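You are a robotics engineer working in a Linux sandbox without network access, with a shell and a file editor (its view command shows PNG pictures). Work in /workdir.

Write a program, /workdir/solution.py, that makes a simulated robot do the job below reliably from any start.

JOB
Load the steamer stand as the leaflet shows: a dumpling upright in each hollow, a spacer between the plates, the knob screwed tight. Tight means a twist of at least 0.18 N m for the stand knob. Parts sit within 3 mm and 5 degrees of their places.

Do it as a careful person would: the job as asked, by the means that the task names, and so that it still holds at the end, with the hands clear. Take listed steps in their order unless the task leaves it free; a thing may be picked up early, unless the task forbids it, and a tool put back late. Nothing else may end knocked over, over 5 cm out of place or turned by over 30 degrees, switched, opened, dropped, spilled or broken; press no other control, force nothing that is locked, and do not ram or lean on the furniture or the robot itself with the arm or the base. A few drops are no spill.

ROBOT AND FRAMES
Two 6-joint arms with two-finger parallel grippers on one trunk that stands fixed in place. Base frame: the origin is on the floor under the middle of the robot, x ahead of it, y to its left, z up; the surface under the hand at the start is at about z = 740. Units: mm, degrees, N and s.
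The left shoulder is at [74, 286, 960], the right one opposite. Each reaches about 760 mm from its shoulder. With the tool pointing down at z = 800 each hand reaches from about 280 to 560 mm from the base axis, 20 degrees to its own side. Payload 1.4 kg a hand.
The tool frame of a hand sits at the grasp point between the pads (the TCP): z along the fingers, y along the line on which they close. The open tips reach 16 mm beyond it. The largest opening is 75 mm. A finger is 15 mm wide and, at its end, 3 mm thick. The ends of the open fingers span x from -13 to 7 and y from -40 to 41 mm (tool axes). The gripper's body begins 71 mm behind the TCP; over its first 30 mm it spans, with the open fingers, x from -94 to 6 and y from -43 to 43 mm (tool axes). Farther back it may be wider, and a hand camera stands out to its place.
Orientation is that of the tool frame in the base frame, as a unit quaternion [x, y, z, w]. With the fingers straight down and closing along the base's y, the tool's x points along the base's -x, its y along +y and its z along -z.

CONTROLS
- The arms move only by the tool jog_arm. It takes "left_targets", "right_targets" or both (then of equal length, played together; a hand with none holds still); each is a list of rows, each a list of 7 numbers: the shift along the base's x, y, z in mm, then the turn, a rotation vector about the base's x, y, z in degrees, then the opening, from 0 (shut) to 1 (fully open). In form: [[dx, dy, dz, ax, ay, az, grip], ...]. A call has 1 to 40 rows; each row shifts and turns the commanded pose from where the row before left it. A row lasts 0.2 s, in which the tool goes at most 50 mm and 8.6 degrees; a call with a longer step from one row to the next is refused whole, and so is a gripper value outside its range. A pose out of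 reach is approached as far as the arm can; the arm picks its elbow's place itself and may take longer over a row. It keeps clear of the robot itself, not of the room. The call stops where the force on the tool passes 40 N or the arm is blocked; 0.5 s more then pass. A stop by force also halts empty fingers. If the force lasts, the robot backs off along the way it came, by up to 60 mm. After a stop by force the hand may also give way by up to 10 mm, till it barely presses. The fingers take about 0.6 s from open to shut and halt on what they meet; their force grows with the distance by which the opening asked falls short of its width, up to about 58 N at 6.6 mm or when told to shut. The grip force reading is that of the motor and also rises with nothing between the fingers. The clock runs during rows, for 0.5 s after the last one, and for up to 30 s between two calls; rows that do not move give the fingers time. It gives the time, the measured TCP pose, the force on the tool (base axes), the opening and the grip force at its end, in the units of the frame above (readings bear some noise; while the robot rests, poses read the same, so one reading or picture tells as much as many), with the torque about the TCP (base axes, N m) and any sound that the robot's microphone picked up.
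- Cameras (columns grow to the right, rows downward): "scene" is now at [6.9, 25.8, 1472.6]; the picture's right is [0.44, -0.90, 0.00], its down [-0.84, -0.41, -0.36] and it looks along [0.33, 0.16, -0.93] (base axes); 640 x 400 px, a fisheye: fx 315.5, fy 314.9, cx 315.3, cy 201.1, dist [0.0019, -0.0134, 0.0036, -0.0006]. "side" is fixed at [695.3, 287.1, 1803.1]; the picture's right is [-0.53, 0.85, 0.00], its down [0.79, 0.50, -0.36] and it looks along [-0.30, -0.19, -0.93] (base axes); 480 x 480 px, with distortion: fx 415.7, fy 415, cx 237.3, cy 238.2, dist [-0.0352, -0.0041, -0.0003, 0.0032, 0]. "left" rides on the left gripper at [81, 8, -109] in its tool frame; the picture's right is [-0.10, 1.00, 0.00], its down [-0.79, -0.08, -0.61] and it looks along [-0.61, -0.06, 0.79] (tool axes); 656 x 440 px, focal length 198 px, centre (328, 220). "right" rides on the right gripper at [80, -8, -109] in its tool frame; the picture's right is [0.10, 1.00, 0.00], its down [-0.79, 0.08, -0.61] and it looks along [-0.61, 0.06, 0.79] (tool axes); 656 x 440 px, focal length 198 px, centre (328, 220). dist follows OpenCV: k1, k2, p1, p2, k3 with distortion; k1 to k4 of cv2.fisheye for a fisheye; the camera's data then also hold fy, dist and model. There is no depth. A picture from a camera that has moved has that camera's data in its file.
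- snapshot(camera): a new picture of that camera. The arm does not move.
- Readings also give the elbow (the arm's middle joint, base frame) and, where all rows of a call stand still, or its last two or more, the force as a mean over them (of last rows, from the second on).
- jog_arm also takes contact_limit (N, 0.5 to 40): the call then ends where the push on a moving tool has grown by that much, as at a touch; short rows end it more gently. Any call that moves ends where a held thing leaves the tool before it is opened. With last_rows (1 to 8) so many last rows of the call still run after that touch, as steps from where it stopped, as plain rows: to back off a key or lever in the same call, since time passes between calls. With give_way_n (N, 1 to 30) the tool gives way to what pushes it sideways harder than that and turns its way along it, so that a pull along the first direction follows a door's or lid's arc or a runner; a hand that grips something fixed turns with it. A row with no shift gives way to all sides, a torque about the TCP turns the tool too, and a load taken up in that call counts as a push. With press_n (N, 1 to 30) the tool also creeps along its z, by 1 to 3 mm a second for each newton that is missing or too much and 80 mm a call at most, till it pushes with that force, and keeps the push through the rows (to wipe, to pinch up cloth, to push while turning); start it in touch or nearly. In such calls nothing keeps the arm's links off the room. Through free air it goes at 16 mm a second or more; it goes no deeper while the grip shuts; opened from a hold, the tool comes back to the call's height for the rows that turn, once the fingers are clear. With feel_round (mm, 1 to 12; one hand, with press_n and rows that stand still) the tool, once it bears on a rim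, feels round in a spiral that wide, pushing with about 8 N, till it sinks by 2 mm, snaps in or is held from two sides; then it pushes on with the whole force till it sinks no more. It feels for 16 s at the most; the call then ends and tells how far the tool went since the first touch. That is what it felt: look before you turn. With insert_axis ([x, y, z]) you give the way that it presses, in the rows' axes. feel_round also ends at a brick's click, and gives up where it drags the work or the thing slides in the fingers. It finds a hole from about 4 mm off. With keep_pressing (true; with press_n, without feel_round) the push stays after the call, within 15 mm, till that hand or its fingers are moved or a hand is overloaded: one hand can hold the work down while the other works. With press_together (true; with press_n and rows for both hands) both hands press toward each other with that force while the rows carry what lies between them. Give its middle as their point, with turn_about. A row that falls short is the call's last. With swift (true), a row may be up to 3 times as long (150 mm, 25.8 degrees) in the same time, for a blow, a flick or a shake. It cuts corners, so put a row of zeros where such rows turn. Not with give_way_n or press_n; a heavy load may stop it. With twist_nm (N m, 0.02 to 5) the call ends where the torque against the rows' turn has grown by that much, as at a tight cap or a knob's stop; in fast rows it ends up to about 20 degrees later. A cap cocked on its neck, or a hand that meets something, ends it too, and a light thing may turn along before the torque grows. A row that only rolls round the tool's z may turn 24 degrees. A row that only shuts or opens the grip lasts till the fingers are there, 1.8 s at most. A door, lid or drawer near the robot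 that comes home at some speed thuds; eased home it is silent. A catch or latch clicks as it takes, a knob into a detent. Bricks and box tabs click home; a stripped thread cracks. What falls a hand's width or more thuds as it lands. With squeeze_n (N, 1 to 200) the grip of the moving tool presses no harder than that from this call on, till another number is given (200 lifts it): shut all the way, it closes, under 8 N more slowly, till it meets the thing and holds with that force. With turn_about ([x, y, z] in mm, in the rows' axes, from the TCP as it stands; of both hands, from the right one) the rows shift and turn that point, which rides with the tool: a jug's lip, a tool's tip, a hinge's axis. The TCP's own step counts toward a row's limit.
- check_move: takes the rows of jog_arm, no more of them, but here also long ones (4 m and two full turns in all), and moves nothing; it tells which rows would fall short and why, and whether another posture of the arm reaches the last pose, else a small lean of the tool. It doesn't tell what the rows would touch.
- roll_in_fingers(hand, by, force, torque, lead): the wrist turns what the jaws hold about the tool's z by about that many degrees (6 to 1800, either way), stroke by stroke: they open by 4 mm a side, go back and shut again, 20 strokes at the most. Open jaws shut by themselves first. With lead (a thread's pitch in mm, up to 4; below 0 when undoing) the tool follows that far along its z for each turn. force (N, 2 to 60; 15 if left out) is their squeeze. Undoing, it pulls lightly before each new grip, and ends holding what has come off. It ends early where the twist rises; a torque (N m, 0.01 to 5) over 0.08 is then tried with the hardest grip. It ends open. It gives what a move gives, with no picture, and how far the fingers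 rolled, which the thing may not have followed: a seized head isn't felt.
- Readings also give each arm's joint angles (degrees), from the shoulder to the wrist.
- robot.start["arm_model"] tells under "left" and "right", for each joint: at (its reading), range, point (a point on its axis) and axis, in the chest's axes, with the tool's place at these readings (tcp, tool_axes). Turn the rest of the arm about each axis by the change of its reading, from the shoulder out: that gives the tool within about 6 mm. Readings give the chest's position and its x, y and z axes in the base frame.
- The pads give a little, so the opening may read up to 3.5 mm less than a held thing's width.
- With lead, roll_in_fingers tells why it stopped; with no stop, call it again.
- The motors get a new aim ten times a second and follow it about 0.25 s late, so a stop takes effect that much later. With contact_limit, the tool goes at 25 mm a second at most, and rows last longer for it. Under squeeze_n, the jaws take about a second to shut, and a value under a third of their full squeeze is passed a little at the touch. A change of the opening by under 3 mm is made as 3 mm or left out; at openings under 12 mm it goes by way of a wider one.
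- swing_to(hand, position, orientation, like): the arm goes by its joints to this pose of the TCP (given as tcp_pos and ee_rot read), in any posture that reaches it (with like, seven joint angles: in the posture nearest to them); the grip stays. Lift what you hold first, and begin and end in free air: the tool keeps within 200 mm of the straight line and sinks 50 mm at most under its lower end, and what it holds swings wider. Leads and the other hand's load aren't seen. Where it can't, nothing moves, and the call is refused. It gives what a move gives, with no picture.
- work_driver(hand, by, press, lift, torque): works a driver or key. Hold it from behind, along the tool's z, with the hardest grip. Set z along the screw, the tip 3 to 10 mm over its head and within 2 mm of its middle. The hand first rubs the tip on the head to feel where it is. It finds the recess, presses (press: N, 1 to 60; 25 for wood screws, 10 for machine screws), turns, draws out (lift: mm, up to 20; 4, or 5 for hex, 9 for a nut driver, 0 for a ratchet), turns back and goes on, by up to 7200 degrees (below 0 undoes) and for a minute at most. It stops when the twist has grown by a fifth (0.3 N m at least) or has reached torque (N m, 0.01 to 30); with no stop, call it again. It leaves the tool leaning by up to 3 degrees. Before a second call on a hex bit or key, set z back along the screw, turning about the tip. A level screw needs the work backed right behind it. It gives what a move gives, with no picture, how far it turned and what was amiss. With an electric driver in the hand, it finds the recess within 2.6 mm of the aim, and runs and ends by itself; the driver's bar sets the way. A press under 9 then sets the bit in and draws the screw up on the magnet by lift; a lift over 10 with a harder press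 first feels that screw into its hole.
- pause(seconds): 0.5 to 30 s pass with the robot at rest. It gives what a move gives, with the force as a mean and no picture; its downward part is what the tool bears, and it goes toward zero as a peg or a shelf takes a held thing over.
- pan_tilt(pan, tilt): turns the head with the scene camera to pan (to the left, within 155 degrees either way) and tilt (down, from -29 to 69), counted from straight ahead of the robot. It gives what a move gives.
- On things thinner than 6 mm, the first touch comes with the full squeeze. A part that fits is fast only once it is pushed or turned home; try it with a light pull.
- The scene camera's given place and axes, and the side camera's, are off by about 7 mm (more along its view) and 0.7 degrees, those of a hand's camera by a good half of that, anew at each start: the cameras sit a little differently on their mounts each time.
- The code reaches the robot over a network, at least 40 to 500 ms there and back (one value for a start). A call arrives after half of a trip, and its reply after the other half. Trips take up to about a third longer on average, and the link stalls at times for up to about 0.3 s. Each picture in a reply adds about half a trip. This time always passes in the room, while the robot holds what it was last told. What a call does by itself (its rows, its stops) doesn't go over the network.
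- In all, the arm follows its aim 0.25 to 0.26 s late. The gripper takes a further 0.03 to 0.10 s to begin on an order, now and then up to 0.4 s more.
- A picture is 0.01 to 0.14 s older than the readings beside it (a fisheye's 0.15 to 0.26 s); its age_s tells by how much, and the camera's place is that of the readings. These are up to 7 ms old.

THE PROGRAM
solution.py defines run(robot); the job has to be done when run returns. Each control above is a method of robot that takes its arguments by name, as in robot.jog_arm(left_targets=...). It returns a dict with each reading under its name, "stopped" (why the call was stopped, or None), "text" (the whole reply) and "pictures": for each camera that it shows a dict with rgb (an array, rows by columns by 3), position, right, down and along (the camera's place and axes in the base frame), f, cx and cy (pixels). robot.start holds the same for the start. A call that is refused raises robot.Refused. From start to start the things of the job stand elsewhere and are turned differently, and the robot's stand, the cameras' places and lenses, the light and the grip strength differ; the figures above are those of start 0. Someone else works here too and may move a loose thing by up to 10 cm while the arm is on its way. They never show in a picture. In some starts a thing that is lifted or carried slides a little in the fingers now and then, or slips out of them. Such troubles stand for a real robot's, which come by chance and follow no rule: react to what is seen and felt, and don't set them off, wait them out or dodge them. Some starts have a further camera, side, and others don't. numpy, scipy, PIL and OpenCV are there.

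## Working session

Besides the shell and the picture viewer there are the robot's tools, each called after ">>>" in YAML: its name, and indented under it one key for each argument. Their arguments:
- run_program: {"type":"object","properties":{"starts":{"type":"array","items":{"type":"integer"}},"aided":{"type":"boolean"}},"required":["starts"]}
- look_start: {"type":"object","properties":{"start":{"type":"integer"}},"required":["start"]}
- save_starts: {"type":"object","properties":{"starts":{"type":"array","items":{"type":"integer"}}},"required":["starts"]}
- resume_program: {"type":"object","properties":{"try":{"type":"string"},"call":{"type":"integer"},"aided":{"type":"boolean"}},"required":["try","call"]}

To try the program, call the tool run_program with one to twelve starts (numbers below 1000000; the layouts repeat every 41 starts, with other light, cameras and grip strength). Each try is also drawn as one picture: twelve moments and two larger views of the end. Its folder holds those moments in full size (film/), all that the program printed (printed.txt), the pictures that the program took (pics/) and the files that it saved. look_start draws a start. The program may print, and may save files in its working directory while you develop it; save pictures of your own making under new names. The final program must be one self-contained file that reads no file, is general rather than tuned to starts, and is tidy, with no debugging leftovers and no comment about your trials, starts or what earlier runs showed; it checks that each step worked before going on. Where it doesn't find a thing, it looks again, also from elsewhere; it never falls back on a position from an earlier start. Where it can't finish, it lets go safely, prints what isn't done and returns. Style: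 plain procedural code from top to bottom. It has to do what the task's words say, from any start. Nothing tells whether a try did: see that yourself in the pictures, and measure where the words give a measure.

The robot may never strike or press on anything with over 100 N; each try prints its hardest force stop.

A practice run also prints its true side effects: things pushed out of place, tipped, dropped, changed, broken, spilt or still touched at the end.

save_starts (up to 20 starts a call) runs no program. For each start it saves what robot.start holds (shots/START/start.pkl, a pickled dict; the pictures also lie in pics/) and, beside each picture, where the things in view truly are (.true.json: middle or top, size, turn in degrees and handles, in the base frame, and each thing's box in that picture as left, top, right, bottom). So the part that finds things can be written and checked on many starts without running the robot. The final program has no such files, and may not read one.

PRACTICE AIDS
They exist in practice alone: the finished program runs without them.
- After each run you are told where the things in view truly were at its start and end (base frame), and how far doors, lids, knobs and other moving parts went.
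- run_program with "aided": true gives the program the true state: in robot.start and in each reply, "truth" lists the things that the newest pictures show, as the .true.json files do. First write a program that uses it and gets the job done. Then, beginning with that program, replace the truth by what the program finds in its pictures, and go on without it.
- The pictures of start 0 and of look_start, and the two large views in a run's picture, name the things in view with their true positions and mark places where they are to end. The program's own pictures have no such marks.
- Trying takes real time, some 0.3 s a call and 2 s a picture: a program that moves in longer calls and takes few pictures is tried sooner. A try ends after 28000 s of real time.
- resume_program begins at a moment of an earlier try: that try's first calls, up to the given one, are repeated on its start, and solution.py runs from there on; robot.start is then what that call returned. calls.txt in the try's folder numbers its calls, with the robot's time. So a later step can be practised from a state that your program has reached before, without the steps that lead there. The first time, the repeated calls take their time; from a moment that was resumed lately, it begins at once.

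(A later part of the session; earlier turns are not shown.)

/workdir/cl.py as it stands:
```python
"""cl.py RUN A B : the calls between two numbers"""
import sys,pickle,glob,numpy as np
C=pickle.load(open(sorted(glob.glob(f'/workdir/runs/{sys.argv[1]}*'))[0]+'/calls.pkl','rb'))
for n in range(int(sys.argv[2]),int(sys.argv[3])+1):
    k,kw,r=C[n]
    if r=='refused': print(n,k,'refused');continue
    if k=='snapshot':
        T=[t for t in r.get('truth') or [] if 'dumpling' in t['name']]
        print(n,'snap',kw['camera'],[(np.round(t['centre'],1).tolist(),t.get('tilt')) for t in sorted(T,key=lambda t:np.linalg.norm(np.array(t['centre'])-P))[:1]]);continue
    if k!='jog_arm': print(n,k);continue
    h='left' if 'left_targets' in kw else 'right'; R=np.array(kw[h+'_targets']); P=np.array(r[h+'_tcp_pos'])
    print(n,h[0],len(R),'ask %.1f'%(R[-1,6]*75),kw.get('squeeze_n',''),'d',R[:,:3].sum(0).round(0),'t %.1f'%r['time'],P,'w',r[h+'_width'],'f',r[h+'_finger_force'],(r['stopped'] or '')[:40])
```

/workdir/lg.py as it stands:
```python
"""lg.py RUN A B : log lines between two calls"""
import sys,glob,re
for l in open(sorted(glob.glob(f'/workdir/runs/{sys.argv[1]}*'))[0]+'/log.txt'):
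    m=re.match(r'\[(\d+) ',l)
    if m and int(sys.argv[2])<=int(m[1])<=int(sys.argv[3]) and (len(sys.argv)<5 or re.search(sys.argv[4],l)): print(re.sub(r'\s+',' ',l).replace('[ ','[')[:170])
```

```bash
cd /workdir && python3 lg.py 065_start698 575 668 2>&1 | cut -c1-190 | tail -70
```

```text
[589 1187s] grip [-1.05 -2.13 -1.33] 29.4 39.2 
[589 1187s] outline 0.49 1.00 
[589 1187s] in hand knob True [-0.39 -0.78] [0. 0. 0.] 29.4 39.2 T none 
[591 1190s] outline 0.50 1.00 
[591 1190s] in hand knob True [0.7 0.18] [0. 0. 0.] 29.4 38.8 T none 
[593 1198s] outline 0.50 0.37 
[593 1198s] in hand knob False [-0.49 -0.33] [0. 0. 0.] 29.4 38.5 T none 
[593 1198s] stack [-0.3 0.02 -0.24] -0.0 23 doubt 0.92 T [1.1 0.3 0.2] tilt 0 
[593 1198s] PRINT Trying again: the right arm cannot reach [351. 61. 960.]. 
[593 1198s] == stack 18 
[596 1202s] outline 0.50 0.37 
[596 1202s] in hand knob False [-0.53 -0.34] [0. 0. 0.] 29.4 38.6 T none 
[596 1202s] stack [-0.15 -0.23 -0.69] -0.0 23 doubt 1.22 T [1.2 0.5 0.7] tilt 0 
[596 1202s] PRINT Trying again: the right arm cannot reach [351. 61. 960.]. 
[596 1202s] == stack 18 
[599 1213s] outline 0.50 1.00 
[599 1213s] in hand knob True [0.27 0.18] [0. 0. 0.] 29.4 38.9 T none 
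[601 1218s] touch [-0.99 0.19 0.72 -0.12 -0.15 -0.04] [0.6 0.6 3.9] 
[605 1223s] identify knob ['0.20 0 0', '0.18 84 -12', '0.17 84 -23', '0.16 84 0'] 0.20 
[605 1223s] spot knob True (array([364.79, -416.04, 740. ]), array([-1.21, -0.04, 0. ]), 0) 1.00 0.99 0.00 doubt 0.35 T none 
[605 1223s] FETCH knob [364.79 -416.04 740. ] right tilt 15 pick -20 cost 12.9 
[609 1228s] spot knob True (array([364.84, -416.03, 740. ]), array([0.05, 0.01, 0. ]), 0) 1.00 0.97 0.00 doubt 0.30 T none 
[611 1233s] down [-1.48 0.45 -0.96] [-1.1 0. 1.8] 
[615 1237s] grip [0.63 0.18 -0.15] 29.1 37.1 
[615 1237s] outline 0.50 0.91 
[615 1237s] in hand knob True [-0.39 -1.06] [0. 0. 0.] 29.1 37.1 T none 
[617 1241s] outline 0.50 1.00 
[617 1241s] in hand knob True [0.56 0.54] [0. 0. 0.] 29.1 36.3 T none 
[619 1250s] outline 0.50 0.31 
[619 1250s] in hand knob False [-0.14 0.1 ] [0. 0. 0.] 29.1 36.8 T none 
[619 1250s] stack [0.37 -0.07 -0.4 ] 0.0 24 doubt 1.07 T [0.7 0.4 0.4] tilt 0 
[619 1250s] PRINT Trying again: the right arm cannot reach [350. 62. 961.]. 
[619 1250s] == stack 18 
[622 1254s] outline 0.50 0.34 
[622 1254s] in hand knob False [-0.09 0.1 ] [0. 0. 0.] 29.1 36.6 T none 
[622 1254s] stack [-0.27 0.11 -0.47] -0.1 24 doubt 1.07 T [1. 0.3 0.5] tilt 0 
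[622 1254s] PRINT Trying again: the right arm cannot reach [350. 62. 961.]. 
[622 1254s] == stack 18 
[625 1265s] outline 0.50 1.00 
[625 1265s] in hand knob True [0.49 0.62] [0. 0. 0.] 29.1 36.7 T none 
[627 1270s] touch [-0.29 -0.29 0.36 0.04 0.06 0.01] [-1.2 0.3 3.2] 
[631 1275s] identify knob ['0.23 0 0', '0.17 84 -23', '0.16 84 -12', '0.16 84 0'] 0.23 
[631 1275s] spot knob True (array([365.91, -415.29, 740. ]), array([-0.09, 0.71, 0. ]), 0) 1.00 0.99 0.00 doubt 0.30 T none 
[631 1275s] FETCH knob [365.91 -415.29 740. ] right tilt 15 pick -20 cost 13.2 
[635 1280s] spot knob True (array([365.95, -415.32, 740. ]), array([0.05, -0.03, 0. ]), 0) 1.00 0.97 0.00 doubt 0.26 T none 
[637 1285s] down [1.3 -0.77 -0.44] [-0.3 0.7 0.2] 
[641 1290s] grip [-1.77 -0.42 -0.14] 29.4 35.7 
[641 1290s] outline 0.49 0.97 
[641 1290s] in hand knob True [-0.35 -0.55] [0. 0. 0.] 29.4 35.7 T none 
[642 1293s] PRINT [642] stopped in row 6 (right hand): the held thing left the tool; the commanded pose is now the measured one 
[642 1293s] PRINT Trying again: the right arm stopped short: stopped in row 6 (right hand): the held thing left the tool; the commanded pose is now the measured one. 
[642 1293s] == stack 18 
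[646 1297s] found knob [372.41 -417.44 740. ] 0.0 T none 
[650 1303s] identify knob ['0.19 0 0', '0.01 180 0', '-0.04 84 -23', '-0.04 84 -12'] 0.19 
[650 1303s] spot knob True (array([373.1 , -417.45, 740. ]), array([0.69, -0.01, 0. ]), 0) 1.00 0.93 0.00 doubt 0.28 T none 
[650 1303s] FETCH knob [373.1 -417.45 740. ] right tilt 15 pick 10 cost 13.4 
[654 1310s] spot knob True (array([372.47, -417.46, 740. ]), array([-0.63, -0.01, 0. ]), 0) 1.00 0.96 0.00 doubt 0.22 T none 
[656 1315s] down [-0.9 0.37 -0.66] [-1.1 0.3 0.4] 
[660 1319s] grip [1.31 0.57 0.82] 29.1 37.3 
[660 1319s] outline 0.53 0.97 
[660 1319s] in hand knob True [0.06 -1.24] [0. 0. 0.] 29.1 37.3 T none 
[662 1322s] outline 0.51 0.97 
[662 1322s] in hand knob True [0.19 0.64] [0. 0. 0.] 29.1 36.7 T none 
[664 1331s] outline 0.53 0.35 
[664 1331s] in hand knob False [-0.41 0.6 ] [0. 0. 0.] 29.1 37.1 T none 
[664 1331s] stack [0.11 -0.12 -0.22] 0.1 24 doubt 0.82 T [0.8 0.4 0.2] tilt 0 
[664 1331s] PRINT Trying again: the right arm cannot reach [350. 62. 962.]. 
[664 1331s] == stack 18 
[667 1342s] outline 0.51 1.00 
[667 1342s] in hand knob True [0.27 0.81] [0. 0. 0.] 29.1 37.1 T none 
```

```bash
cd /workdir && python3 lg.py 065_start702 196 262 2>&1 | cut -c1-190 | tail -60
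```

```text
[199 411s] grip [1.96 -1.3 1.3 ] 21.1 15.4 
[199 411s] outline 0.41 0.91 
[199 411s] in hand spacer True [0.78 -1.37] [0. 0. 0.] 21.1 15.4 T [1.1 -0.3 -0. ] tilt 0 
[200 415s] PRINT [200] stopped in row 8 (left hand): the held thing left the tool; the commanded pose is now the measured one 
[200 415s] PRINT Trying again: the left arm stopped short: stopped in row 8 (left hand): the held thing left the tool; the commanded pose is now the measured one. 
[200 415s] == stack 6 
[204 419s] stack [0.05 0.46 -0.08] 0.1 11 doubt 0.16 T [0. 0.2 0.1] tilt 0 
[204 419s] found spacer [538.41 44.11 740. ] 0.0 T [2.6 -0.1 -2. ] tilt 90 
[209 432s] identify spacer ['0.22 90 12', '0.21 90 24', '-0.02 90 0', '-0.04 90 36'] -0.02 
[209 432s] spot spacer True (array([527.59, 42.28, 751. ]), array([-10.82, -1.83, 11. ]), 90) 1.00 0.53 0.00 doubt 0.32 T [1.7 -0.8 -1. ] tilt 90 
[209 432s] UPRIGHT spacer [527.59 42.28 751. ] 90 12 -> [382. -256. 764.] right pick 12 0.0 50 -40 left 0 -70.0 cost 8.6 11.8 
[214 451s] spot spacer True (array([527.24, 40.81, 751. ]), array([-0.35, -1.46, 0. ]), 90) 0.93 0.78 0.00 doubt 0.72 T [2. 0.7 -1. ] tilt 90 
[216 455s] down [-0.16 -2.37 -1.27] [-1.5 -1. 0.6] 
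[220 460s] grip [1.48 -2.99 -0.92] 19.6 15.7 
[220 460s] outline 0.42 0.53 
[220 460s] in hand spacer True [14.54 5.24] [0. 0. 0.] 19.6 15.7 T [2.7 -0.2 -1. ] tilt 90 
[222 463s] outline 0.46 0.65 
[222 463s] in hand spacer True [-1.73 1.26] [0. 0. 0.] 19.6 15.5 T [3.1 0.9 -1.5] tilt 90 
[224 471s] outline 0.42 0.65 
[224 471s] in hand spacer True [2.54 -0.22] [0. 0. 0.] 19.6 16.0 T [2.2 0.2 -2.2] tilt 0 
[226 476s] touch [-1.38 -0.91 4.14 0.32 0.35 -0.11] [-1.7 -0.2 4.1] 
[227 478s] touch [-0.59 -0.66 3.94 0.22 0.87 -0.24] [-2.3 -0.9 5.8] 
[228 480s] touch [-0.88 -0.95 3.55 0.2 0.84 -0.17] [-1.2 -1.6 6.7] 
[228 480s] PRINT Trying again: the spacer does not go all the way down. 
[228 480s] == stack 6 
[231 485s] outline 0.42 0.65 
[231 485s] in hand spacer True [0.4 -0.11] [0. 0. 0.] 19.6 15.8 T [2. -0.1 -4.9] tilt 0 
[233 490s] touch [0.15 -0.08 4.07 0.05 0.11 -0.02] [-0.8 -1.9 2.8] 
[234 491s] touch [0.25 -0.09 3.74 0.24 0.24 -0.05] [-1.6 -0.6 3.9] 
[235 493s] touch [0.05 -0.07 3.66 0.29 0.38 -0.18] [-0.5 -1.2 4.2] 
[235 493s] PRINT Trying again: the spacer does not go all the way down. 
[235 493s] == stack 6 
[238 498s] outline 0.42 0.65 
[238 498s] in hand spacer True [-1.12 -0.02] [0. 0. 0.] 19.6 16.3 T [1.9 -0. -7.3] tilt 3 
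[240 503s] touch [0.02 1.4 6.58 1.06 0.57 -0.36] [-0.9 -1.2 5.3] 
[241 505s] touch [-0.08 1.41 6.29 0.96 0.69 -0.48] [0.8 -0.5 5.1] 
[242 507s] touch [-0.65 2.23 6.22 1.38 0.88 -0.61] [0.5 -0.2 6.3] 
[242 507s] PRINT Trying again: the spacer does not go all the way down. 
[242 507s] == stack 6 
[245 519s] outline 0.42 0.53 
[245 519s] in hand spacer True [-22.79 5.13] [0. 0. 0.] 19.6 16.3 T [1.1 -3.1 -7.7] tilt 3 
[247 524s] touch [1.34 0.72 -2.35 0.04 -0.24 0.29] [-1.5 -0.2 1.2] 
[251 528s] identify spacer [] [] 
[251 528s] spot spacer False False 0.89 0.20 0.00 doubt 0.24 T [22.5 11.3 -2. ] tilt 90 
[251 528s] PRINT Trying again: the spacer is not where it was. 
[251 528s] == stack 6 
[253 530s] found spacer [341.02 -320.95 740. ] 0.0 T [1. -3.1 -2. ] tilt 90 
[257 539s] identify spacer ['0.12 90 48', '0.01 90 36', '-0.09 90 59', '-0.18 90 24'] -0.18 
[257 539s] spot spacer True (array([331.3 , -330.51, 751. ]), array([-9.72, -9.56, 11. ]), 90) 1.00 0.40 0.00 doubt 0.21 T [2.7 -2.4 -1. ] tilt 90 
[257 539s] UPRIGHT spacer [331.3 -330.51 751. ] 90 48 -> [302. -336. 764.] right pick 48 0.0 50 -40 left 0 -70.0 cost 9.0 9.6 
[262 552s] spot spacer True (array([330.62, -330.97, 751. ]), array([-0.68, -0.46, 0. ]), 90) 1.00 0.81 0.00 doubt 0.30 T [3.3 -1.9 -1. ] tilt 90 
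```

```bash
cd /workdir && sed -n 188,500p src/p6_skills.py
```

```text
def still_holds(arm):
    if arm.load.kind == "dumpling":
        return 22 < arm.width < 38 and arm.pinch > 0.7
    return -4.5 < arm.width - HOLDS[arm.load.kind].width < 3


def fit_held_plate(view, plate):
    """Fit the holes of a plate that may have slid, tipped or turned in the fingers."""
    best = plate, 0
    for tip, down in product((0, 4, -4, 8, -8, 12, -12, 16, -16), (0, 4, 8)):
        guess = moved(plate, np.r_[-down * UP, tip * view.tool[1][:, 1]], view.tool[0])
        best = max(best, fit_holes(view, guess, 5 * np.eye(6), yaws=np.arange(-18, 19.0)), key=lambda fit: fit[1])
        if best[1] >= 14:
            break
    return best


def check_load(arm, view, standing=False):
    """Measure how the part sits in the fingers: where it stands as they shut, or later how far it has slid down.

    Says whether that worked.
    """
    load, held = arm.load, in_room(arm.load, view.tool)
    if not still_holds(arm):
        raise Trouble(f"the {load.kind} has left the fingers")
    across = view.tool[1][:, 1]
    along = np.cross(across, UP) if standing else UP
    if load.kind == "plate":
        found, holes = fit_held_plate(view, held)
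        good = holes >= 8
        note("holes", holes)
    elif load.kind == "dumpling":
        reach = np.arange(-5, 5.1, 0.5) if standing else np.arange(-15, 5, 0.5)
        shifts = np.array([far * along + aside * across for far in reach for aside in np.arange(-1.5, 2, 0.5)])
        found, score = fit_pleats(view, held, shifts, squash=np.eye(3) - (1 - arm.width / 36.4) * np.outer(across, across))
        good = score > PLEATED
        note("pleats %.2f" % score)
    else:
        found, seen, fits = fit_outline(view, held, np.c_[[30 * along, 5 * across], np.zeros((2, 3))])
        good = seen > 0.15 and fits > 0.5
        note("outline %.2f %.2f" % (seen, fits))
    note("in hand", load.kind, good, (found.place - held.place) @ np.array([along, across]).T, turn_of(found.axes @ held.axes.T), arm.width, arm.pinch, vs_truth(held))
    steepness = -unit(held.place - view.place)[2]
    shown = steepness > 0.35 if standing else abs(found.place - held.place)[2] > 2
    if standing and load.kind == "dumpling":  # half of what looks like a shift along the jaws is an error in the camera's height
        found.place = held.place + (found.place - held.place) * 0.5 * (steepness > 0.5)
    if good and (shown or load.kind == "plate"):
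        found = in_tool(found, view.tool)
        load.place, load.axes = found.place, found.axes
    return good


# ---------------------------------------------------------------- taking and putting

SIDES = np.array([0, 180, 90, 270])


def hover_over(arm, thing, load, heading):
    """Go over a part and look at it. Says whether it stands as the plan took it to."""
    def go_there():
        make_room_for(arm)
        jaws(arm, HOLDS[thing.kind].width + HOLDS[thing.kind].slack)
        travel(arm, place + HOVER * UP, axes)

    before, (place, axes) = new_thing(thing.kind, thing.place, thing.axes), pose_for(load, thing.place, heading)
    go_there()
    stayed = spot_or_lose(look(arm), thing)
    spin = wrap(yaw_of(thing) - yaw_of(before), 90) if thing.kind == "plate" else 0
    as_planned = length(thing.place - before.place) < 10 and thing.axes[:, 2] @ before.axes[:, 2] > 0.95 and abs(spin) < 4
    if as_planned and not stayed:
        go_there()
    return as_planned


def shut_on_dough(arm):
    """Shut the jaws from just beside a dumpling, where they meet it most gently; anew if they are slow to settle."""
    hold = HOLDS["dumpling"]
    for tries_left in (3, 2, 1, 0):
        jaws(arm, hold.width + 0.4, FULL_SQUEEZE)
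        if jaws(arm, 0, hold.squeeze) or not tries_left:
            return
        note("slow jaws", arm.width, arm.pinch)
        jaws(arm, hold.width + hold.slack)


def grip(arm, thing, load):
    """Shut the jaws on a part, which they centre between them."""
    if thing.kind == "dumpling":
        shut_on_dough(arm)
    else:
        jaws(arm, 0, HOLDS[thing.kind].squeeze)
    view = look(arm)
    arm.load = in_tool(thing, view.tool)
    note("grip", arm.load.place - load.place, arm.width, arm.pinch)
    arm.load.place[1], arm.load.tilt, arm.load.thing = load.place[1], load.tilt, thing
    if not check_load(arm, view, standing=True) and thing.kind == "spacer" and load.tilt is None and arm.width > 22.6:
        let_go(arm, thing.place).sure = False
        raise Trouble("the spacer has tipped over between the jaws")


def take(arm, thing, load, heading):
    place, axes = off_the_deck(*pose_for(load, thing.place, heading))
    come_down(arm, place, axes, (2.5, 2.2), load.place)
    grip(arm, thing, load)
    arm.bears = WEIGHT[thing.kind]
    glide(arm, place + HOVER * UP, axes, 0.3)
    check_load(arm, look(arm))


def let_go(arm, base):
    thing, hold, held = arm.load.thing, HOLDS[arm.load.kind], in_room(arm.load, tool_pose(arm))
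    thing.place, thing.axes = base, about(2, yaw_of(held))
    if arm.load.tilt is not None:
        lean = FALLEN.get(thing.kind, [lean_of(held)])[0]
        lying = 55 < lean_of(held) < (125 if thing.kind == "spacer" else 181)
        axes = about(2, bearing(held.axes[:, 2])) @ about(1, lean) if lying else np.eye(3)
        thing.place, thing.axes, thing.sure = resting(thing.kind, waist_of(held), axes).place, axes, False
    arm.load, arm.bears = None, 0.0
    jaws(arm, hold.width + hold.slack / 2)
    return thing


def lift_clear(arm, least=HOVER):
    """Lift the hand by the least height and on till it and its load are clear; straight up, if the arm reaches."""
    place, axes = tool_pose(arm)
    inward = -toward(bearing(place - arm.foot))
    places = np.array([place + up * UP + back * inward for back in (0, 25) for up in np.arange(least, 200, 10)])
    spare, gaps = clearance(arm, places, np.tile(axes, (len(places), 1, 1)), max(arm.opening, arm.width), obstacles(), arm.load)
    merits = np.where(spare > 0.5, np.minimum(gaps, 14) - length((places - place)[:, :2]), -99)
    glide(arm, places[np.argmax(merits.round(3))], axes, 0.3)


def put_down(arm, base, heading):
    """Put the part on the table or the leaf."""
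    place, axes = pose_for(arm.load, base, heading)
    make_room_for(arm)
    travel(arm, place + HOVER * UP, axes)
    check_load(arm, look(arm))
    if arm.load.kind == "dumpling":
        come_down(arm, *pose_for(arm.load, base + 2 * UP, heading), (4, 1.8), arm.load.place)
    else:
        glide(arm, *pose_for(arm.load, base + 8 * UP, heading))
        touch_down(arm, *pose_for(arm.load, base, heading))
    thing = let_go(arm, base)
    lift_clear(arm)
    spot_or_lose(look(arm), thing)


def look_at_stand(arm, place, axes):
    """Find the stand from beside a pose over it, where the load does not hide it."""
    target = on_thing(stack("plate")[-1], STEAM_HOLES) if stack("plate") else on_thing(W.stand, CLOUDS["stand"][:72:3])
    offsets = [[way, out, 0, 0, tilt] for way in range(-32, 33, 8) for out in (0, -70, 50) for tilt in (0, 15)]
    places, attitudes = node_poses(arm, as_node(arm, place, axes) + offsets)
    spare, gaps = clearance(arm, places, attitudes, arm.width, obstacles(), arm.load)
    options = []
    for n in np.flatnonzero((spare > 3) & (gaps > 12)):
        view = Record(**{**vars(arm.view), "tool": (places[n], attitudes[n]), "width": arm.width})
        view.place, view.axes = lens_pose(arm, arm.errors, *view.tool)
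        share = sample(in_sight(view, held_things(view)), project(view, target)[None], 0).mean()
        detour = length(places[n] - place) + length(places[n] - tool_pose(arm)[0])
        options.append((0.5 * detour + 3 * offsets[n][4] - 700 * min(share, 0.85), n))
    for _, n in sorted(options)[:10:3]:
        with suppress(NoWay):
            travel(arm, places[n], attitudes[n])
            view = look(arm)
            if arm.load:
                check_load(arm, view)
            if spot_stand(view):
                return
    W.stand_lost, W.lost_at = True, W.stand.place
    raise Trouble("the stand is not where it was")


def onto_rod(arm, heading):
    """Lower the held part over the rod's end; where it lands on that instead, try a little to each side."""
    def pose(up, aside=0):
        return pose_for(arm.load, rod_top() + aside + up * UP, heading)

    def depth():
        if not check_load(arm, look(arm)) and arm.load.kind == "plate":
            raise Trouble("the plate has shifted in the fingers")
        return rod_top()[2] - in_room(arm.load, tool_pose(arm)).place[2]

    look_at_stand(arm, *pose(22))
    travel(arm, *pose(22))
    depth()
    for aside in np.vstack([np.zeros(3), 2.2 * toward(heading + SIDES), 3.2 * toward(heading + SIDES + 45)]):
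        come_down(arm, *pose(4, aside), (1.1, 3), arm.load.place, onward=True)
        glide(arm, *pose(-11, aside), 0.1, False)
        entered = depth()
        note("entered %.1f" % entered, aside, miss_of(arm, *pose(-11, aside)), arm.force)
        if entered > 3.5:
            arm.load.place = arm.load.place - aside @ tool_pose(arm)[1]
            return
    raise Trouble(f"the {arm.load.kind} keeps missing the rod")


def thread_on(arm, heading, yaw=None):
    """Lower a spacer, or a plate with its hollows turned to yaw, down the rod."""
    onto_rod(arm, heading)
    base = seat()
    if yaw is not None:
        heading += wrap(yaw - yaw_of(in_room(arm.load, pose_for(arm.load, base, heading))), 90)
    glide(arm, *pose_for(arm.load, base + 6 * UP, heading), 0.25, False)
    touch_down(arm, *pose_for(arm.load, base, heading))
    thing = let_go(arm, base)
    thing.done = True
    leave_rod(arm)
    if thing.kind == "spacer" and not on_the_rod(arm.view, "spacer", base):
        lose(thing)
        raise Trouble("the spacer is not to be seen on the rod")


def leave_rod(arm):
    lift_clear(arm, max(HOVER, rod_top()[2] + 20 - tool_pose(arm)[0][2]))
    if not spot_stand(look(arm)):
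        look_at_stand(arm, *tool_pose(arm))


def nest(arm, number, heading):
    """Set a dumpling into a hollow of the top plate."""
    def pose(up):
        return off_the_deck(*pose_for(arm.load, hollows()[number] + up * UP, heading))

    travel(arm, *pose(HOVER))
    view = look(arm)
    check_load(arm, view)
    if not spot_stand(view):
        look_at_stand(arm, *pose(HOVER + 40))
        travel(arm, *pose(HOVER))
    come_down(arm, *pose(2.0), (1.4, 1.8), arm.load.place)
    dumpling = let_go(arm, hollows()[number])
    lift_clear(arm)
    view = look(arm)
    spot_stand(view)
    dumpling.place, dumpling.sure = hollows()[number], False
    spot_or_lose(view, dumpling)
    note("NESTED", dumpling.place - hollows()[number], vs_truth(dumpling))
    dumpling.done = lean_of(dumpling) < 20
    if dumpling.done and not sits_right(dumpling, 3.3):
        review(dumpling)
    if not dumpling.done:
        raise Trouble("the dumpling does not sit right in its hollow")


# ---------------------------------------------------------------- screwing

PITCH, THREAD_LENGTH, TIGHT = 1.25, 7.0, 0.38  # the twist read for tight leaves room for the joints' friction


def stroke_range(arm, load):
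    """The first and last heading of the longest clockwise stroke that the arm can give the knob."""
    headings = bearing(W.stand.place - arm.foot) + np.arange(120, -121, -5.0)
    solids = [thing for thing in obstacles() if thing.kind != "knob"]
    spare = spare_angle(arm, motor_angles(arm, *pose_for(load, seat(), headings)))
    good = (spare > 5) & np.isfinite(heading_costs(arm, load, seat(), 30, HOLDS["knob"].slack, solids, headings))
    runs = [run[good[run]] for run in np.split(np.arange(len(good)), np.flatnonzero(np.diff(good)) + 1)]
    run = max(runs, key=len)
    return (headings[run[0]], headings[run[-1]]) if len(run) else (0.0, 0.0)


def stroke(arm, first, last):
    """Turn the gripped knob, in ever smaller steps as it nears its seat. Says whether it is tight.

    The hand presses down meanwhile: only its friction on the table keeps the stand from turning along.
    """
    heading, twist = first, 0.0
    base = in_room(arm.load, tool_pose(arm)).place
    while heading > last and twist < TIGHT:
        arm.bears = -2.4 if twist > 0.13 or W.turned > 1500 else -0.8
        step = min(12 if twist > 0.13 else 28 if W.turned > 1500 else 80, heading - last)
        heading, W.turned = heading - step, W.turned + step
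        glide(arm, *pose_for(arm.load, at_height(W.stand.place, base[2]), heading), 1.2 if step > 30 else 0.7, False)
        twist = arm.torque[2]
        note("turn %d" % W.turned, in_room(arm.load, tool_pose(arm)).place - seat(), arm.force, arm.torque)
    arm.bears = 0.0
    glide(arm, *pose_for(arm.load, at_height(W.stand.place, base[2]), heading + 10 * twist), 0.7, False)
    return twist >= TIGHT


def screw_tight(arm, load):
    """Screw the knob down, stroke by stroke."""
    knob, (first, last) = stack("knob")[0], stroke_range(arm, load)

    def base():
        return seat() + max(THREAD_LENGTH - PITCH * W.turned / 360, 0) * UP

    while W.turned < 3600:
        if not arm.load:
            if not spot_stand(look(arm)):
                leave_rod(arm)
                travel(arm, *pose_for(load, base() + 30 * UP, first))
            glide(arm, *pose_for(load, base() + 2 * UP, first))
            knob.place = base()
            grip(arm, knob, load)
        tight = stroke(arm, first + wrap(bearing(tool_pose(arm)[1][:, 1]) - 90 - first), last)
        let_go(arm, base())
        jaws(arm, HOLDS["knob"].width + HOLDS["knob"].slack)
        if tight:
            break
        headings = np.linspace(last, first - 8, 60)
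        follow(arm, through(arm, *pose_for(load, base() + 2 * UP, headings)), 1.4)
    lift_clear(arm, 20)
    view = look(arm)
    spot_stand(view)
    found, _, fits = fit_outline(view, new_thing("knob", seat()), SINKING)
    note("KNOB", found.place - seat(), "%.2f" % fits, W.turned, vs_truth(found))
    if not tight:
        raise Trouble("the knob turns without getting tight")
    if fits > 0.5 and found.place[2] > seat()[2] + 3.5:
        raise Trouble("the knob jams above the top plate")
```

```bash
cd /workdir && python3 lg.py 065_start698 660 720 2>&1 | cut -c1-190 | tail -32; python3 cl.py 065_start698 591 600 2>&1 | cut -c1-200
```

```text
[673 1351s] identify knob ['0.16 84 -23', '0.14 0 0', '0.12 84 -36', '0.09 84 0'] 0.14 
[673 1351s] spot knob True (array([418.44, -409.46, 753.26]), array([-11.56, 6.54, 13.26]), 84) 1.00 0.92 0.00 doubt 0.23 T none 
[673 1351s] UPRIGHT knob [418.44 -409.46 753.26] 84 -23 -> [414. -416. 742.66] right pick -54 -30.0 -20 50 left 14 -20.0 cost 13.1 6.4 
[677 1361s] identify knob ['0.27 0 0', '-0.07 84 168', '-0.07 180 0', '-0.11 84 119'] 0.27 
[677 1361s] spot knob True (array([431.4 , -416.23, 740. ]), array([12.97, -6.78, -13.26]), 0) 0.97 0.55 0.00 doubt 0.28 T none 
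[677 1361s] FETCH knob [431.4 -416.23 740. ] right tilt 15 pick -20 cost 13.2 
[681 1368s] spot knob True (array([431.14, -416.14, 740. ]), array([-0.26, 0.1 , 0. ]), 0) 1.00 0.93 0.00 doubt 0.26 T none 
[683 1374s] down [-1.34 0.62 -1.46] [-1.5 -0.2 0.2] 
[687 1378s] grip [2.06 -0.51 1.32] 29.1 39.3 
[687 1378s] outline 0.54 0.87 
[687 1378s] in hand knob True [0.1 -0.83] [0. 0. 0.] 29.1 39.3 T none 
[689 1381s] outline 0.53 1.00 
[689 1381s] in hand knob True [0.32 0.32] [0. 0. 0.] 29.1 39.0 T none 
[691 1390s] outline 0.54 0.37 
[691 1390s] in hand knob False [-0.79 0.41] [0. 0. 0.] 29.1 39.6 T none 
[691 1390s] stack [-0.01 0.06 -0.42] -0.0 22 doubt 0.66 T [0.9 0.3 0.4] tilt 0 
[693 1394s] outline 0.56 0.53 
[693 1394s] in hand knob True [-1.04 -0.02] [0. 0. 0.] 29.1 38.9 T none 
[694 1396s] HELD BACK [-0.29 -0.92 -1.32 0.54 -0.78 0.61] [-0. -0. 1. -1. -0. 0.] 
[695 1398s] down [-0.1 0.22 -0.15] [2.3 2.6 0.8] 
[697 1401s] outline 0.66 0.45 
[697 1401s] in hand knob False [-8.46 -1.12] [0. 0. 0.] 29.1 39.8 T none 
[697 1401s] entered 6.6 [0. 0. 0.] [-0.69 -0.04 4.39 0.36 -0.3 0.08] [2.9 2.6 2.3] 
[698 1406s] turn 80 [-0.49 -0.52 6.18] [-0.9 -1.9 6.4] [0.06 -0.04 0.05] 
[699 1409s] turn 140 [-0.94 -0.63 6.37] [-2.5 -2.4 3.8] [0.15 -0.08 0.02] 
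[706 1420s] stack [-0.46 0.47 -0.66] -0.0 18 doubt 0.64 T [1.3 -0.1 0.7] tilt 0 
[711 1428s] grip [-1.17 -0.44 1.52] 29.8 37.5 
[711 1428s] outline 0.58 0.44 
[711 1428s] in hand knob False [-6.25 -2.01] [0. 0. 0.] 29.8 37.5 T none 
[712 1433s] turn 220 [-0.56 0.07 6.13] [0.9 1.5 4. ] [-0.16 0.01 0.03] 
[713 1436s] turn 280 [-0.41 -0.12 6.05] [-1.1 -1.1 4.1] [-0.14 0.1 0.05] 
[720 1448s] stack [0.33 -0.36 -0.33] -0.0 18 doubt 0.87 T [1. 0.2 0.3] tilt 0 
Traceback (most recent call last):
  File "/workdir/cl.py", line 9, in <module>
    print(n,'snap',kw['camera'],[(np.round(t['centre'],1).tolist(),t.get('tilt')) for t in sorted(T,key=lambda t:np.linalg.norm(np.array(t['centre'])-P))[:1]]);continue
                                                                                           ~~~~~~^^^^^^^^^^^^^^^^^^^^^^^^^^^^^^^^^^^^^^^^^^^^^^^^^^^^^^^^
  File "/workdir/cl.py", line 9, in <lambda>
    print(n,'snap',kw['camera'],[(np.round(t['centre'],1).tolist(),t.get('tilt')) for t in sorted(T,key=lambda t:np.linalg.norm(np.array(t['centre'])-P))[:1]]);continue
                                                                                                                                                      ^
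NameError: name 'P' is not defined
```

```bash
cd /workdir && grep -n "cannot reach" src/*.py; sed -n '/^def find_way/,/^def come_down/p' src/p2_motion.py src/p5_plan.py | head -150
```

```text
src/p2_motion.py:148:        raise NoWay(f"the {arm.name} arm cannot reach {np.round(places[-1])}")
def find_way(arm, start, goal, margin, leeway):
    """A short chain of nodes that keeps a margin (less near its ends), with the gaps along it; or None.

    With leeway, the tool may point more nearly down on the way than it does at the ends.
    """
    scale, solids = np.array([7, 1, 1, 1.8, 2.5]), obstacles()

    def measure(nodes):
        return clearance(arm, *node_poses(arm, nodes), max(arm.opening, arm.width), solids, arm.load)

    ends = np.array([start, goal])
    end_spare, end_gaps = measure(ends)

    def check(nodes):
        spare, gaps = measure(nodes)
        away = length((nodes[:, None] - ends) * scale)
        return (spare > min(2, end_spare.min() - 0.5)) & (gaps > np.minimum(margin, (end_gaps - 3 + 0.2 * away).min(1))), gaps

    low, high = ends.min(0), ends.max(0)
    scattered = W.random.uniform(np.minimum(low - [20, 0, 0, 25, 0], [999, 290, 999, 0, 99]),
                                 np.maximum(high + [20, 0, 0, 25, 0], [-999, 420, 1040, 0, -99]), (110, 5))
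    beside = [end + [way, out, up, 0, 0] for end in ends for up in (25, 70, 130)
              for way, out in [(0, 0), (0, -60), (0, -130), (9, 0), (-9, 0)]]
    nodes = np.vstack([beside, scattered])
    if leeway:
        nodes[:, 4] += (10 - nodes[:, 4]) * np.minimum(W.random.uniform(0, 1.5, len(nodes)), 1)
    nodes = np.vstack([ends, nodes[check(nodes)[0]]])
    costs, known = length((nodes[:, None] - nodes) * scale) + 25, {}
    for _ in range(250):
        total, before = dijkstra(costs, indices=0, return_predecessors=True)
        if not np.isfinite(total[1]):
            return None
        route = [1]
        while route[0]:
            route.insert(0, before[route[0]])
        for a, b in zip(route, route[1:]):
            if (a, b) not in known:
                line = np.linspace(nodes[a], nodes[b], int(costs[a, b] / 11))[1:]
                good, gaps = check(line)
                known[a, b] = line, gaps
                if not good.all():
                    costs[a, b] = costs[b, a] = 0
                    break
        else:
            return [np.concatenate(part) for part in zip(*(known[edge] for edge in zip(route, route[1:])))]
    return None


def travel(arm, place, axes):
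    """Go to a pose round everything, slowly where there is little room."""
    now = tool_pose(arm)
    start, goal = as_node(arm, *now), as_node(arm, place, axes)
    W.last_goal = arm, place, axes
    for margin, leeway in [(26, False), (26, False), (16, False), (20, True), (9, False), (9, True)]:
        way = find_way(arm, start, goal, margin, leeway)
        if way is not None:
            break
    else:
        raise NoWay(f"no way for the {arm.name} arm to {np.round(place)}")
    nodes, gaps = way
    places, level = node_poses(arm, nodes)
    rolls = turn_of(np.array([now[1], axes]) @ node_poses(arm, np.array([start, goal]))[1].transpose(0, 2, 1))
    share = np.arange(1, len(nodes) + 1)[:, None] / len(nodes)
    pace = np.clip(minimum_filter1d(gaps, 5) / 40, 0.25, 1.0)
    follow(arm, through(arm, places, turn((1 - share) * rolls[0] + share * rolls[1]) @ level), pace)


def parked(arm):
    return abs(arm.q - PARKED).max() < 4


def park(arm):
    if not parked(arm):
        travel(arm, *true_pose(arm, PARKED))


def make_room_for(arm):
    for other in W.arms.values():
        if other is not arm:
            park(other)


def views_of(target):
    """Pictures of a place from one side after another, the clearest first, as steep as the empty hands can take them."""
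    tilts, ups, backs = np.array(list(product((0, 15, 30, 45), (55, 95), (0, -45, 45, 90, 135))), float).T
    others, options = [thing for thing in obstacles() if length(waist_of(thing) - target) > 12], []
    for arm, side in product([arm for arm in W.arms.values() if not arm.load], (0, 80, -80)):
        heading = bearing(target - arm.foot) + side
        places, axes = target + ups[:, None] * UP - backs[:, None] * toward(heading), attitude(heading, tilts)
        spare, gaps = clearance(arm, places, axes, 50, obstacles())
        sight = target + np.linspace(0.2, 1, 14)[:, None, None] * (places + axes @ arm.lens - target)
        hidden = ramp(gaps_at(sight, others, np.ones(sight.shape[:2], bool)).min(0), 15, 0)
        costs = np.where((spare > 3) & (gaps > 14), 6 * hidden + tilts / 15 + ups / 50 + abs(backs) / 60, np.inf)
        options.append((costs.min() + abs(side) / 160 + length(target - arm.foot) / 100,
                        arm, places[np.argmin(costs)], axes[np.argmin(costs)]))
    for cost, arm, place, axes in sorted(options, key=lambda option: option[0]):
        if np.isfinite(cost):
            make_room_for(arm)
            jaws(arm, 50)
            with suppress(NoWay):
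                travel(arm, place, axes)
                yield look(arm)


# ---------------------------------------------------------------- choosing a hold

# How each part is held: the fingertips' height above its base, its width there, how much wider the
# jaws open, their squeeze in N, the tilts of the tool that may be used (the best first), and the
# cost of each step down that list.
HOLDS = {
    "stand": Record(tips=140, width=8, slack=28, squeeze=30, tilts=(20, 30, 40, 48, 56, 64), reluctance=0.5),
    "plate": Record(tips=15.5, width=24, slack=14, squeeze=60, tilts=(-13, -20, 0, 15, 30, 42, 50, 55), reluctance=0.4),
    "spacer": Record(tips=8, width=22, slack=14, squeeze=20, tilts=(0, -13, -20, 15, 30, 42, 50, 54, 57, 59), reluctance=0.4),
    "knob": Record(tips=14, width=30, slack=14, squeeze=40, tilts=(0, 8, 15, 30, 42, 50, 54, 57, 59, 60, 61), reluctance=0.4),
    "dumpling": Record(tips=7, width=38, slack=12, squeeze=3.4, tilts=(0, 12, -12, 24, 35, 45), reluctance=0.9)}
FINGERTIPS = np.array([[-8.0, 0, 16], [7, 0, 16]])
HEADINGS = np.arange(-180, 180, 10.0)
PITCHES = (50, 35, 20, 0, -20, -40)  # the tilts at which a fallen part may be taken and put down
HOVER = 45.0


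def stretch_of(kind, tilt):
    """The flattest holds are for the last millimetres of reach: their fingertips stop this far short of a part's axis."""
    return 0.13 * RADIUS[kind] * max(tilt - 57, 0) * (kind in FALLEN)


def ideal_load(kind, tilt, tips=None):
    """Where an upright part sits in the tool's axes when it is taken at this tilt, with the camera off the table."""
    axes = attitude(0, tilt)
    anchor = np.array([0.5 + 6.5 * np.clip(tilt / 35, -1, 1), 0, 16])
    tips = tips or HOLDS[kind].tips - 2.5 * (kind == "dumpling" and tilt > 30)
    height = max(tips - min((FINGERTIPS - anchor) @ axes[2]), 4.6 - ([100, 0, -108] - anchor) @ axes[2])
    return new_thing(kind, anchor - height * axes[2] + stretch_of(kind, tilt) * axes[0], axes.T)


def fallen_load(thing, heading, tilt, depth=7):
    """Where a fallen part sits in the tool's axes when the fingertips reach so far below its waist."""
    rise = WAIST[thing.kind] * thing.axes[2, 2] - (CLOUDS[thing.kind] @ thing.axes[2]).min()
    standing, axes = ideal_load(thing.kind, tilt, rise - depth), attitude(heading, tilt).T @ thing.axes
    load = new_thing(thing.kind, on_thing(standing, rise * UP) - WAIST[thing.kind] * axes[:, 2], axes)
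    load.tilt = tilt
    return load


def tilt_of(load):
    return np.degrees(np.arctan2(-load.axes[0, 2], -load.axes[2, 2]))


def pose_for(load, base, heading):
    """The tool's pose that has its load on base, for any array of headings; upright, unless the load has a set tilt."""
```

```bash
cd /workdir && sed -n 1,58p src/p7_job.py; sed -n '/^def fetch/,/^def stand_cost/p;/^def add_knob/,/^def next_kind/p;/^def clear_hands/,$p' src/p7_job.py
```

```text
# ---------------------------------------------------------------- planning a transfer

def ways_to_put(kind, base, rise):
    """Every arm and hold that can lower such a part onto base, with the cost of each heading."""
    ways, solids = [], [thing for thing in obstacles() if thing not in astray()]
    for arm in W.arms.values():
        for rank, tilt in enumerate(tilt for tilt in HOLDS[kind].tilts if tilt <= 45):
            load = ideal_load(kind, tilt)
            costs = heading_costs(arm, load, base, rise, HOLDS[kind].slack / 2, solids) + HOLDS[kind].reluctance * rank
            if np.isfinite(costs.min()):
                ways.append(Record(arm=arm, load=load, costs=costs))
    return ways


def ways_to_screw():
    """Every arm and hold that gives the knob long strokes; it is put on where a stroke begins."""
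    ways = []
    for arm in W.arms.values():
        for rank, tilt in enumerate(HOLDS["knob"].tilts[:3]):
            load = ideal_load("knob", tilt)
            first, last = stroke_range(arm, load)
            if first - last > 80:
                costs = np.where(abs(wrap(HEADINGS - first + 10)) <= 5, 1200 / (first - last) + 0.2 * rank, np.inf)
                ways.append(Record(arm=arm, load=load, costs=costs))
    return ways


def best_transfer(thing, ways, yaw=None):
    """The cheapest way that can also pick the thing up, with the heading for that; or None."""
    best = None
    for way in sorted(ways, key=lambda way: way.costs.min()):
        if best and way.costs.min() + 3.8 > best.cost:
            break
        spin = 0 if yaw is None else wrap(yaw - yaw_of(thing), 90)
        picks = heading_costs(way.arm, way.load, thing.place, HOVER, HOLDS[thing.kind].slack, obstacles(thing), HEADINGS - spin)
        total = picks[:, None] + way.costs + abs(wrap(HEADINGS[:, None] - HEADINGS)) / 400
        if yaw is not None:  # a plate has to end at that yaw, and sits fast in the jaws only by two of its hub's eight flats
            total += 3 * ramp(abs(wrap(HEADINGS[:, None] - yaw - 22.5, 45)), 4, 10)
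            total[(HEADINGS[:, None] - HEADINGS) % 90 != 0] = np.inf
        if np.isfinite(total.min()) and (best is None or total.min() < best.cost):
            best = Record(**vars(way), cost=total.min(), thing=thing, pick=HEADINGS[np.argmin(total.min(1))] - spin)
    return best


def best_heading(arm, base, rise, yaw=None):
    """The handiest heading for lowering the part that is held onto base."""
    headings = HEADINGS
    if yaw is not None:
        headings = yaw - yaw_of(in_room(arm.load, pose_for(arm.load, base, 0.0))) + np.arange(0, 360, 90)
    now = bearing(tool_pose(arm)[1][:, 1]) - 90
    costs = heading_costs(arm, arm.load, base, rise, HOLDS[arm.load.kind].slack / 2, obstacles(), headings)
    if not np.isfinite(costs.min()):
        raise Trouble(f"the {arm.load.kind} cannot be put in its place as it is held")
    return headings[np.argmin(costs + abs(wrap(headings - now)) / 400)]


def fetch(kind, ways, yaw=None):
    """Pick up the handiest part of a kind, after bringing one within reach if need be. Returns the arm."""
    for arm in W.arms.values():
        if arm.load and arm.load.kind == kind and arm.load.tilt is None:
            if any(way.arm is arm and abs(tilt_of(way.load) - tilt_of(arm.load)) < 8 for way in ways):
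                make_room_for(arm)
                return arm
        if arm.load:
            set_aside(arm)
    if not ways:
        raise Trouble(f"neither arm can put the {kind} in its place")
    for _ in range(10):
        if any(set_upright(thing) for thing in loose(kind) if fallen(thing)):
            continue
        things = sorted((thing for thing in loose(kind) if not fallen(thing)),
                        key=lambda thing: length(thing.place - W.stand.place))
        plans = [plan for plan in (best_transfer(thing, ways, yaw) for thing in things[:4]) if plan]
        plan = min(plans, key=lambda plan: plan.cost + things.index(plan.thing) / 2, default=None)
        awkward = plan is None or plan.cost > min(way.costs.min() for way in ways) + 16
        if awkward and any(bring_nearer(thing, ways) for thing in things):
            continue
        if plan is None and any(clear_round(thing) for thing in loose(kind)):
            continue
        if kind in FALLEN and not loose(kind) and length((W.lost_at - W.stand.place)[:2]) < 250:
            drag_stack(W.lost_at)  # it may have rolled underneath
        if plan is None:
            raise Trouble(f"neither arm can take the {kind}" if loose(kind) else f"no {kind} has been found")
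        note("FETCH", kind, plan.thing.place, plan.arm.name, "tilt %.0f" % tilt_of(plan.load), "pick %.0f" % plan.pick, "cost %.1f" % plan.cost)
        if hover_over(plan.arm, plan.thing, plan.load, plan.pick):
            take(plan.arm, plan.thing, plan.load, plan.pick)
            return plan.arm
    raise Trouble(f"no {kind} could be brought within reach")


# ---------------------------------------------------------------- the steps of the job

def stand_cost(places):
def add_knob():
    arm = fetch("knob", ways_to_screw())
    onto_rod(arm, stroke_range(arm, arm.load)[0])
    knob = arm.load.thing
    knob.place, knob.done, W.turned = seat() + THREAD_LENGTH * UP, True, 0.0
    screw_tight(arm, ideal_load("knob", tilt_of(arm.load)))


def tighten_knob():
    """Take up the screwing again with the knob already on the rod."""
    way = min(ways_to_screw(), key=lambda way: way.costs.min(), default=None)
    if way is None:
        raise Trouble("neither arm can turn the knob")
    make_room_for(way.arm)
    jaws(way.arm, HOLDS["knob"].width + HOLDS["knob"].slack)
    place, axes = pose_for(way.load, stack("knob")[0].place, stroke_range(way.arm, way.load)[0])
    travel(way.arm, place + 30 * UP, axes)
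    screw_tight(way.arm, way.load)


def next_kind():
def clear_hands():
    """After a step has failed: let go of what is in its place or has left the fingers, and lift the hands clear."""
    for arm in W.arms.values():
        if arm.load and arm.load.thing.done:
            let_go(arm, arm.load.thing.place)
        elif arm.load and not still_holds(arm):
            arm.load.thing.place = in_room(arm.load, tool_pose(arm)).place
            lose(arm.load.thing)
            arm.load, arm.bears = None, 0.0
            for thing in obstacles():
                exposed = not thing.done or (thing.kind == "dumpling" and thing.place[2] > stack("plate")[-1].place[2])
                thing.sure = thing.sure and not (exposed and length((thing.place - W.lost_at)[:2]) < 50)
        elif arm.load and arm.slips > 1:
            jaws(arm, 0, HOLDS[arm.load.kind].squeeze)
        if arm.shut and not arm.load:
            jaws(arm, min(max(arm.width + 14, 36), JAW_SPAN))
        if not parked(arm):
            lift_clear(arm, 0)


def empty_hands():
    for arm in W.arms.values():
        if arm.load:
            set_aside(arm)


def work():
    """Take the steps in their order; after one that fails, find out how things lie and go on from there."""
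    failures = in_a_row = in_vain = 0
    while in_a_row or next_step():
        checkpoint()
        try:
            if in_a_row:
                clear_hands()
                search()
                in_vain = in_vain + 1 if next_kind() in missing() and not loose(next_kind()) else 0
                if in_a_row % 2 == 0:
                    empty_hands()
            if next_step():
                next_step()()
            in_a_row = 0
        except MISHAPS as trouble:
            failures, in_a_row = failures + 1, in_a_row + 1
            if in_a_row > 8 or in_vain > 2 or failures > 50:
                raise
            if in_a_row > 1 and W.last_goal:  # the plans shun a pose that has led to trouble again and again
                W.dead_ends.append(W.last_goal)
            print(f"Trying again: {trouble}.")


def wake(robot):
    """Begin with nothing known but the robot's own build."""
    vars(W).clear()
    vars(W).update(robot=robot, random=np.random.default_rng(0), arms={name: new_arm(name, robot.start) for name in HANDS},
                   gains={camera: colour_gains(picture) for camera, picture in robot.start["pictures"].items()},
                   lean=np.zeros(3), fit=np.zeros(79), sightings={name: [] for name in HANDS},
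                   map_places=np.zeros((0, 2)), map_looks=np.zeros((0, 128), np.float32), surveyed=False,
                   things=[], mirages=[], lost_at=WORKSPACE, stand=None, stand_moves=0, stand_lost=False,
                   last_goal=None, dead_ends=[], gathered=False, turned=0.0, tight=False)


def survey():
    """Map the table and find the parts."""
    view = head_view()
    map_fixtures(view)
    search_view(view)
    W.surveyed = True
    search()


def run(robot):
    wake(robot)
    try:
        calibrate()
        survey()
        work()
        print("The steamer stand is loaded and its knob is tight.")
    except MISHAPS as trouble:
        left = [f"{COUNT[kind] - len(stack(kind))} x {kind}" for kind in list(COUNT)[1:] if len(stack(kind)) < COUNT[kind]]
        print(f"Giving up: {trouble}. Not done: {', '.join(left + ['tightening the knob'])}.")
    if W.surveyed:
        for wind_down in (clear_hands, empty_hands, lambda: make_room_for(None)):
            with suppress(*MISHAPS):
                wind_down()
```

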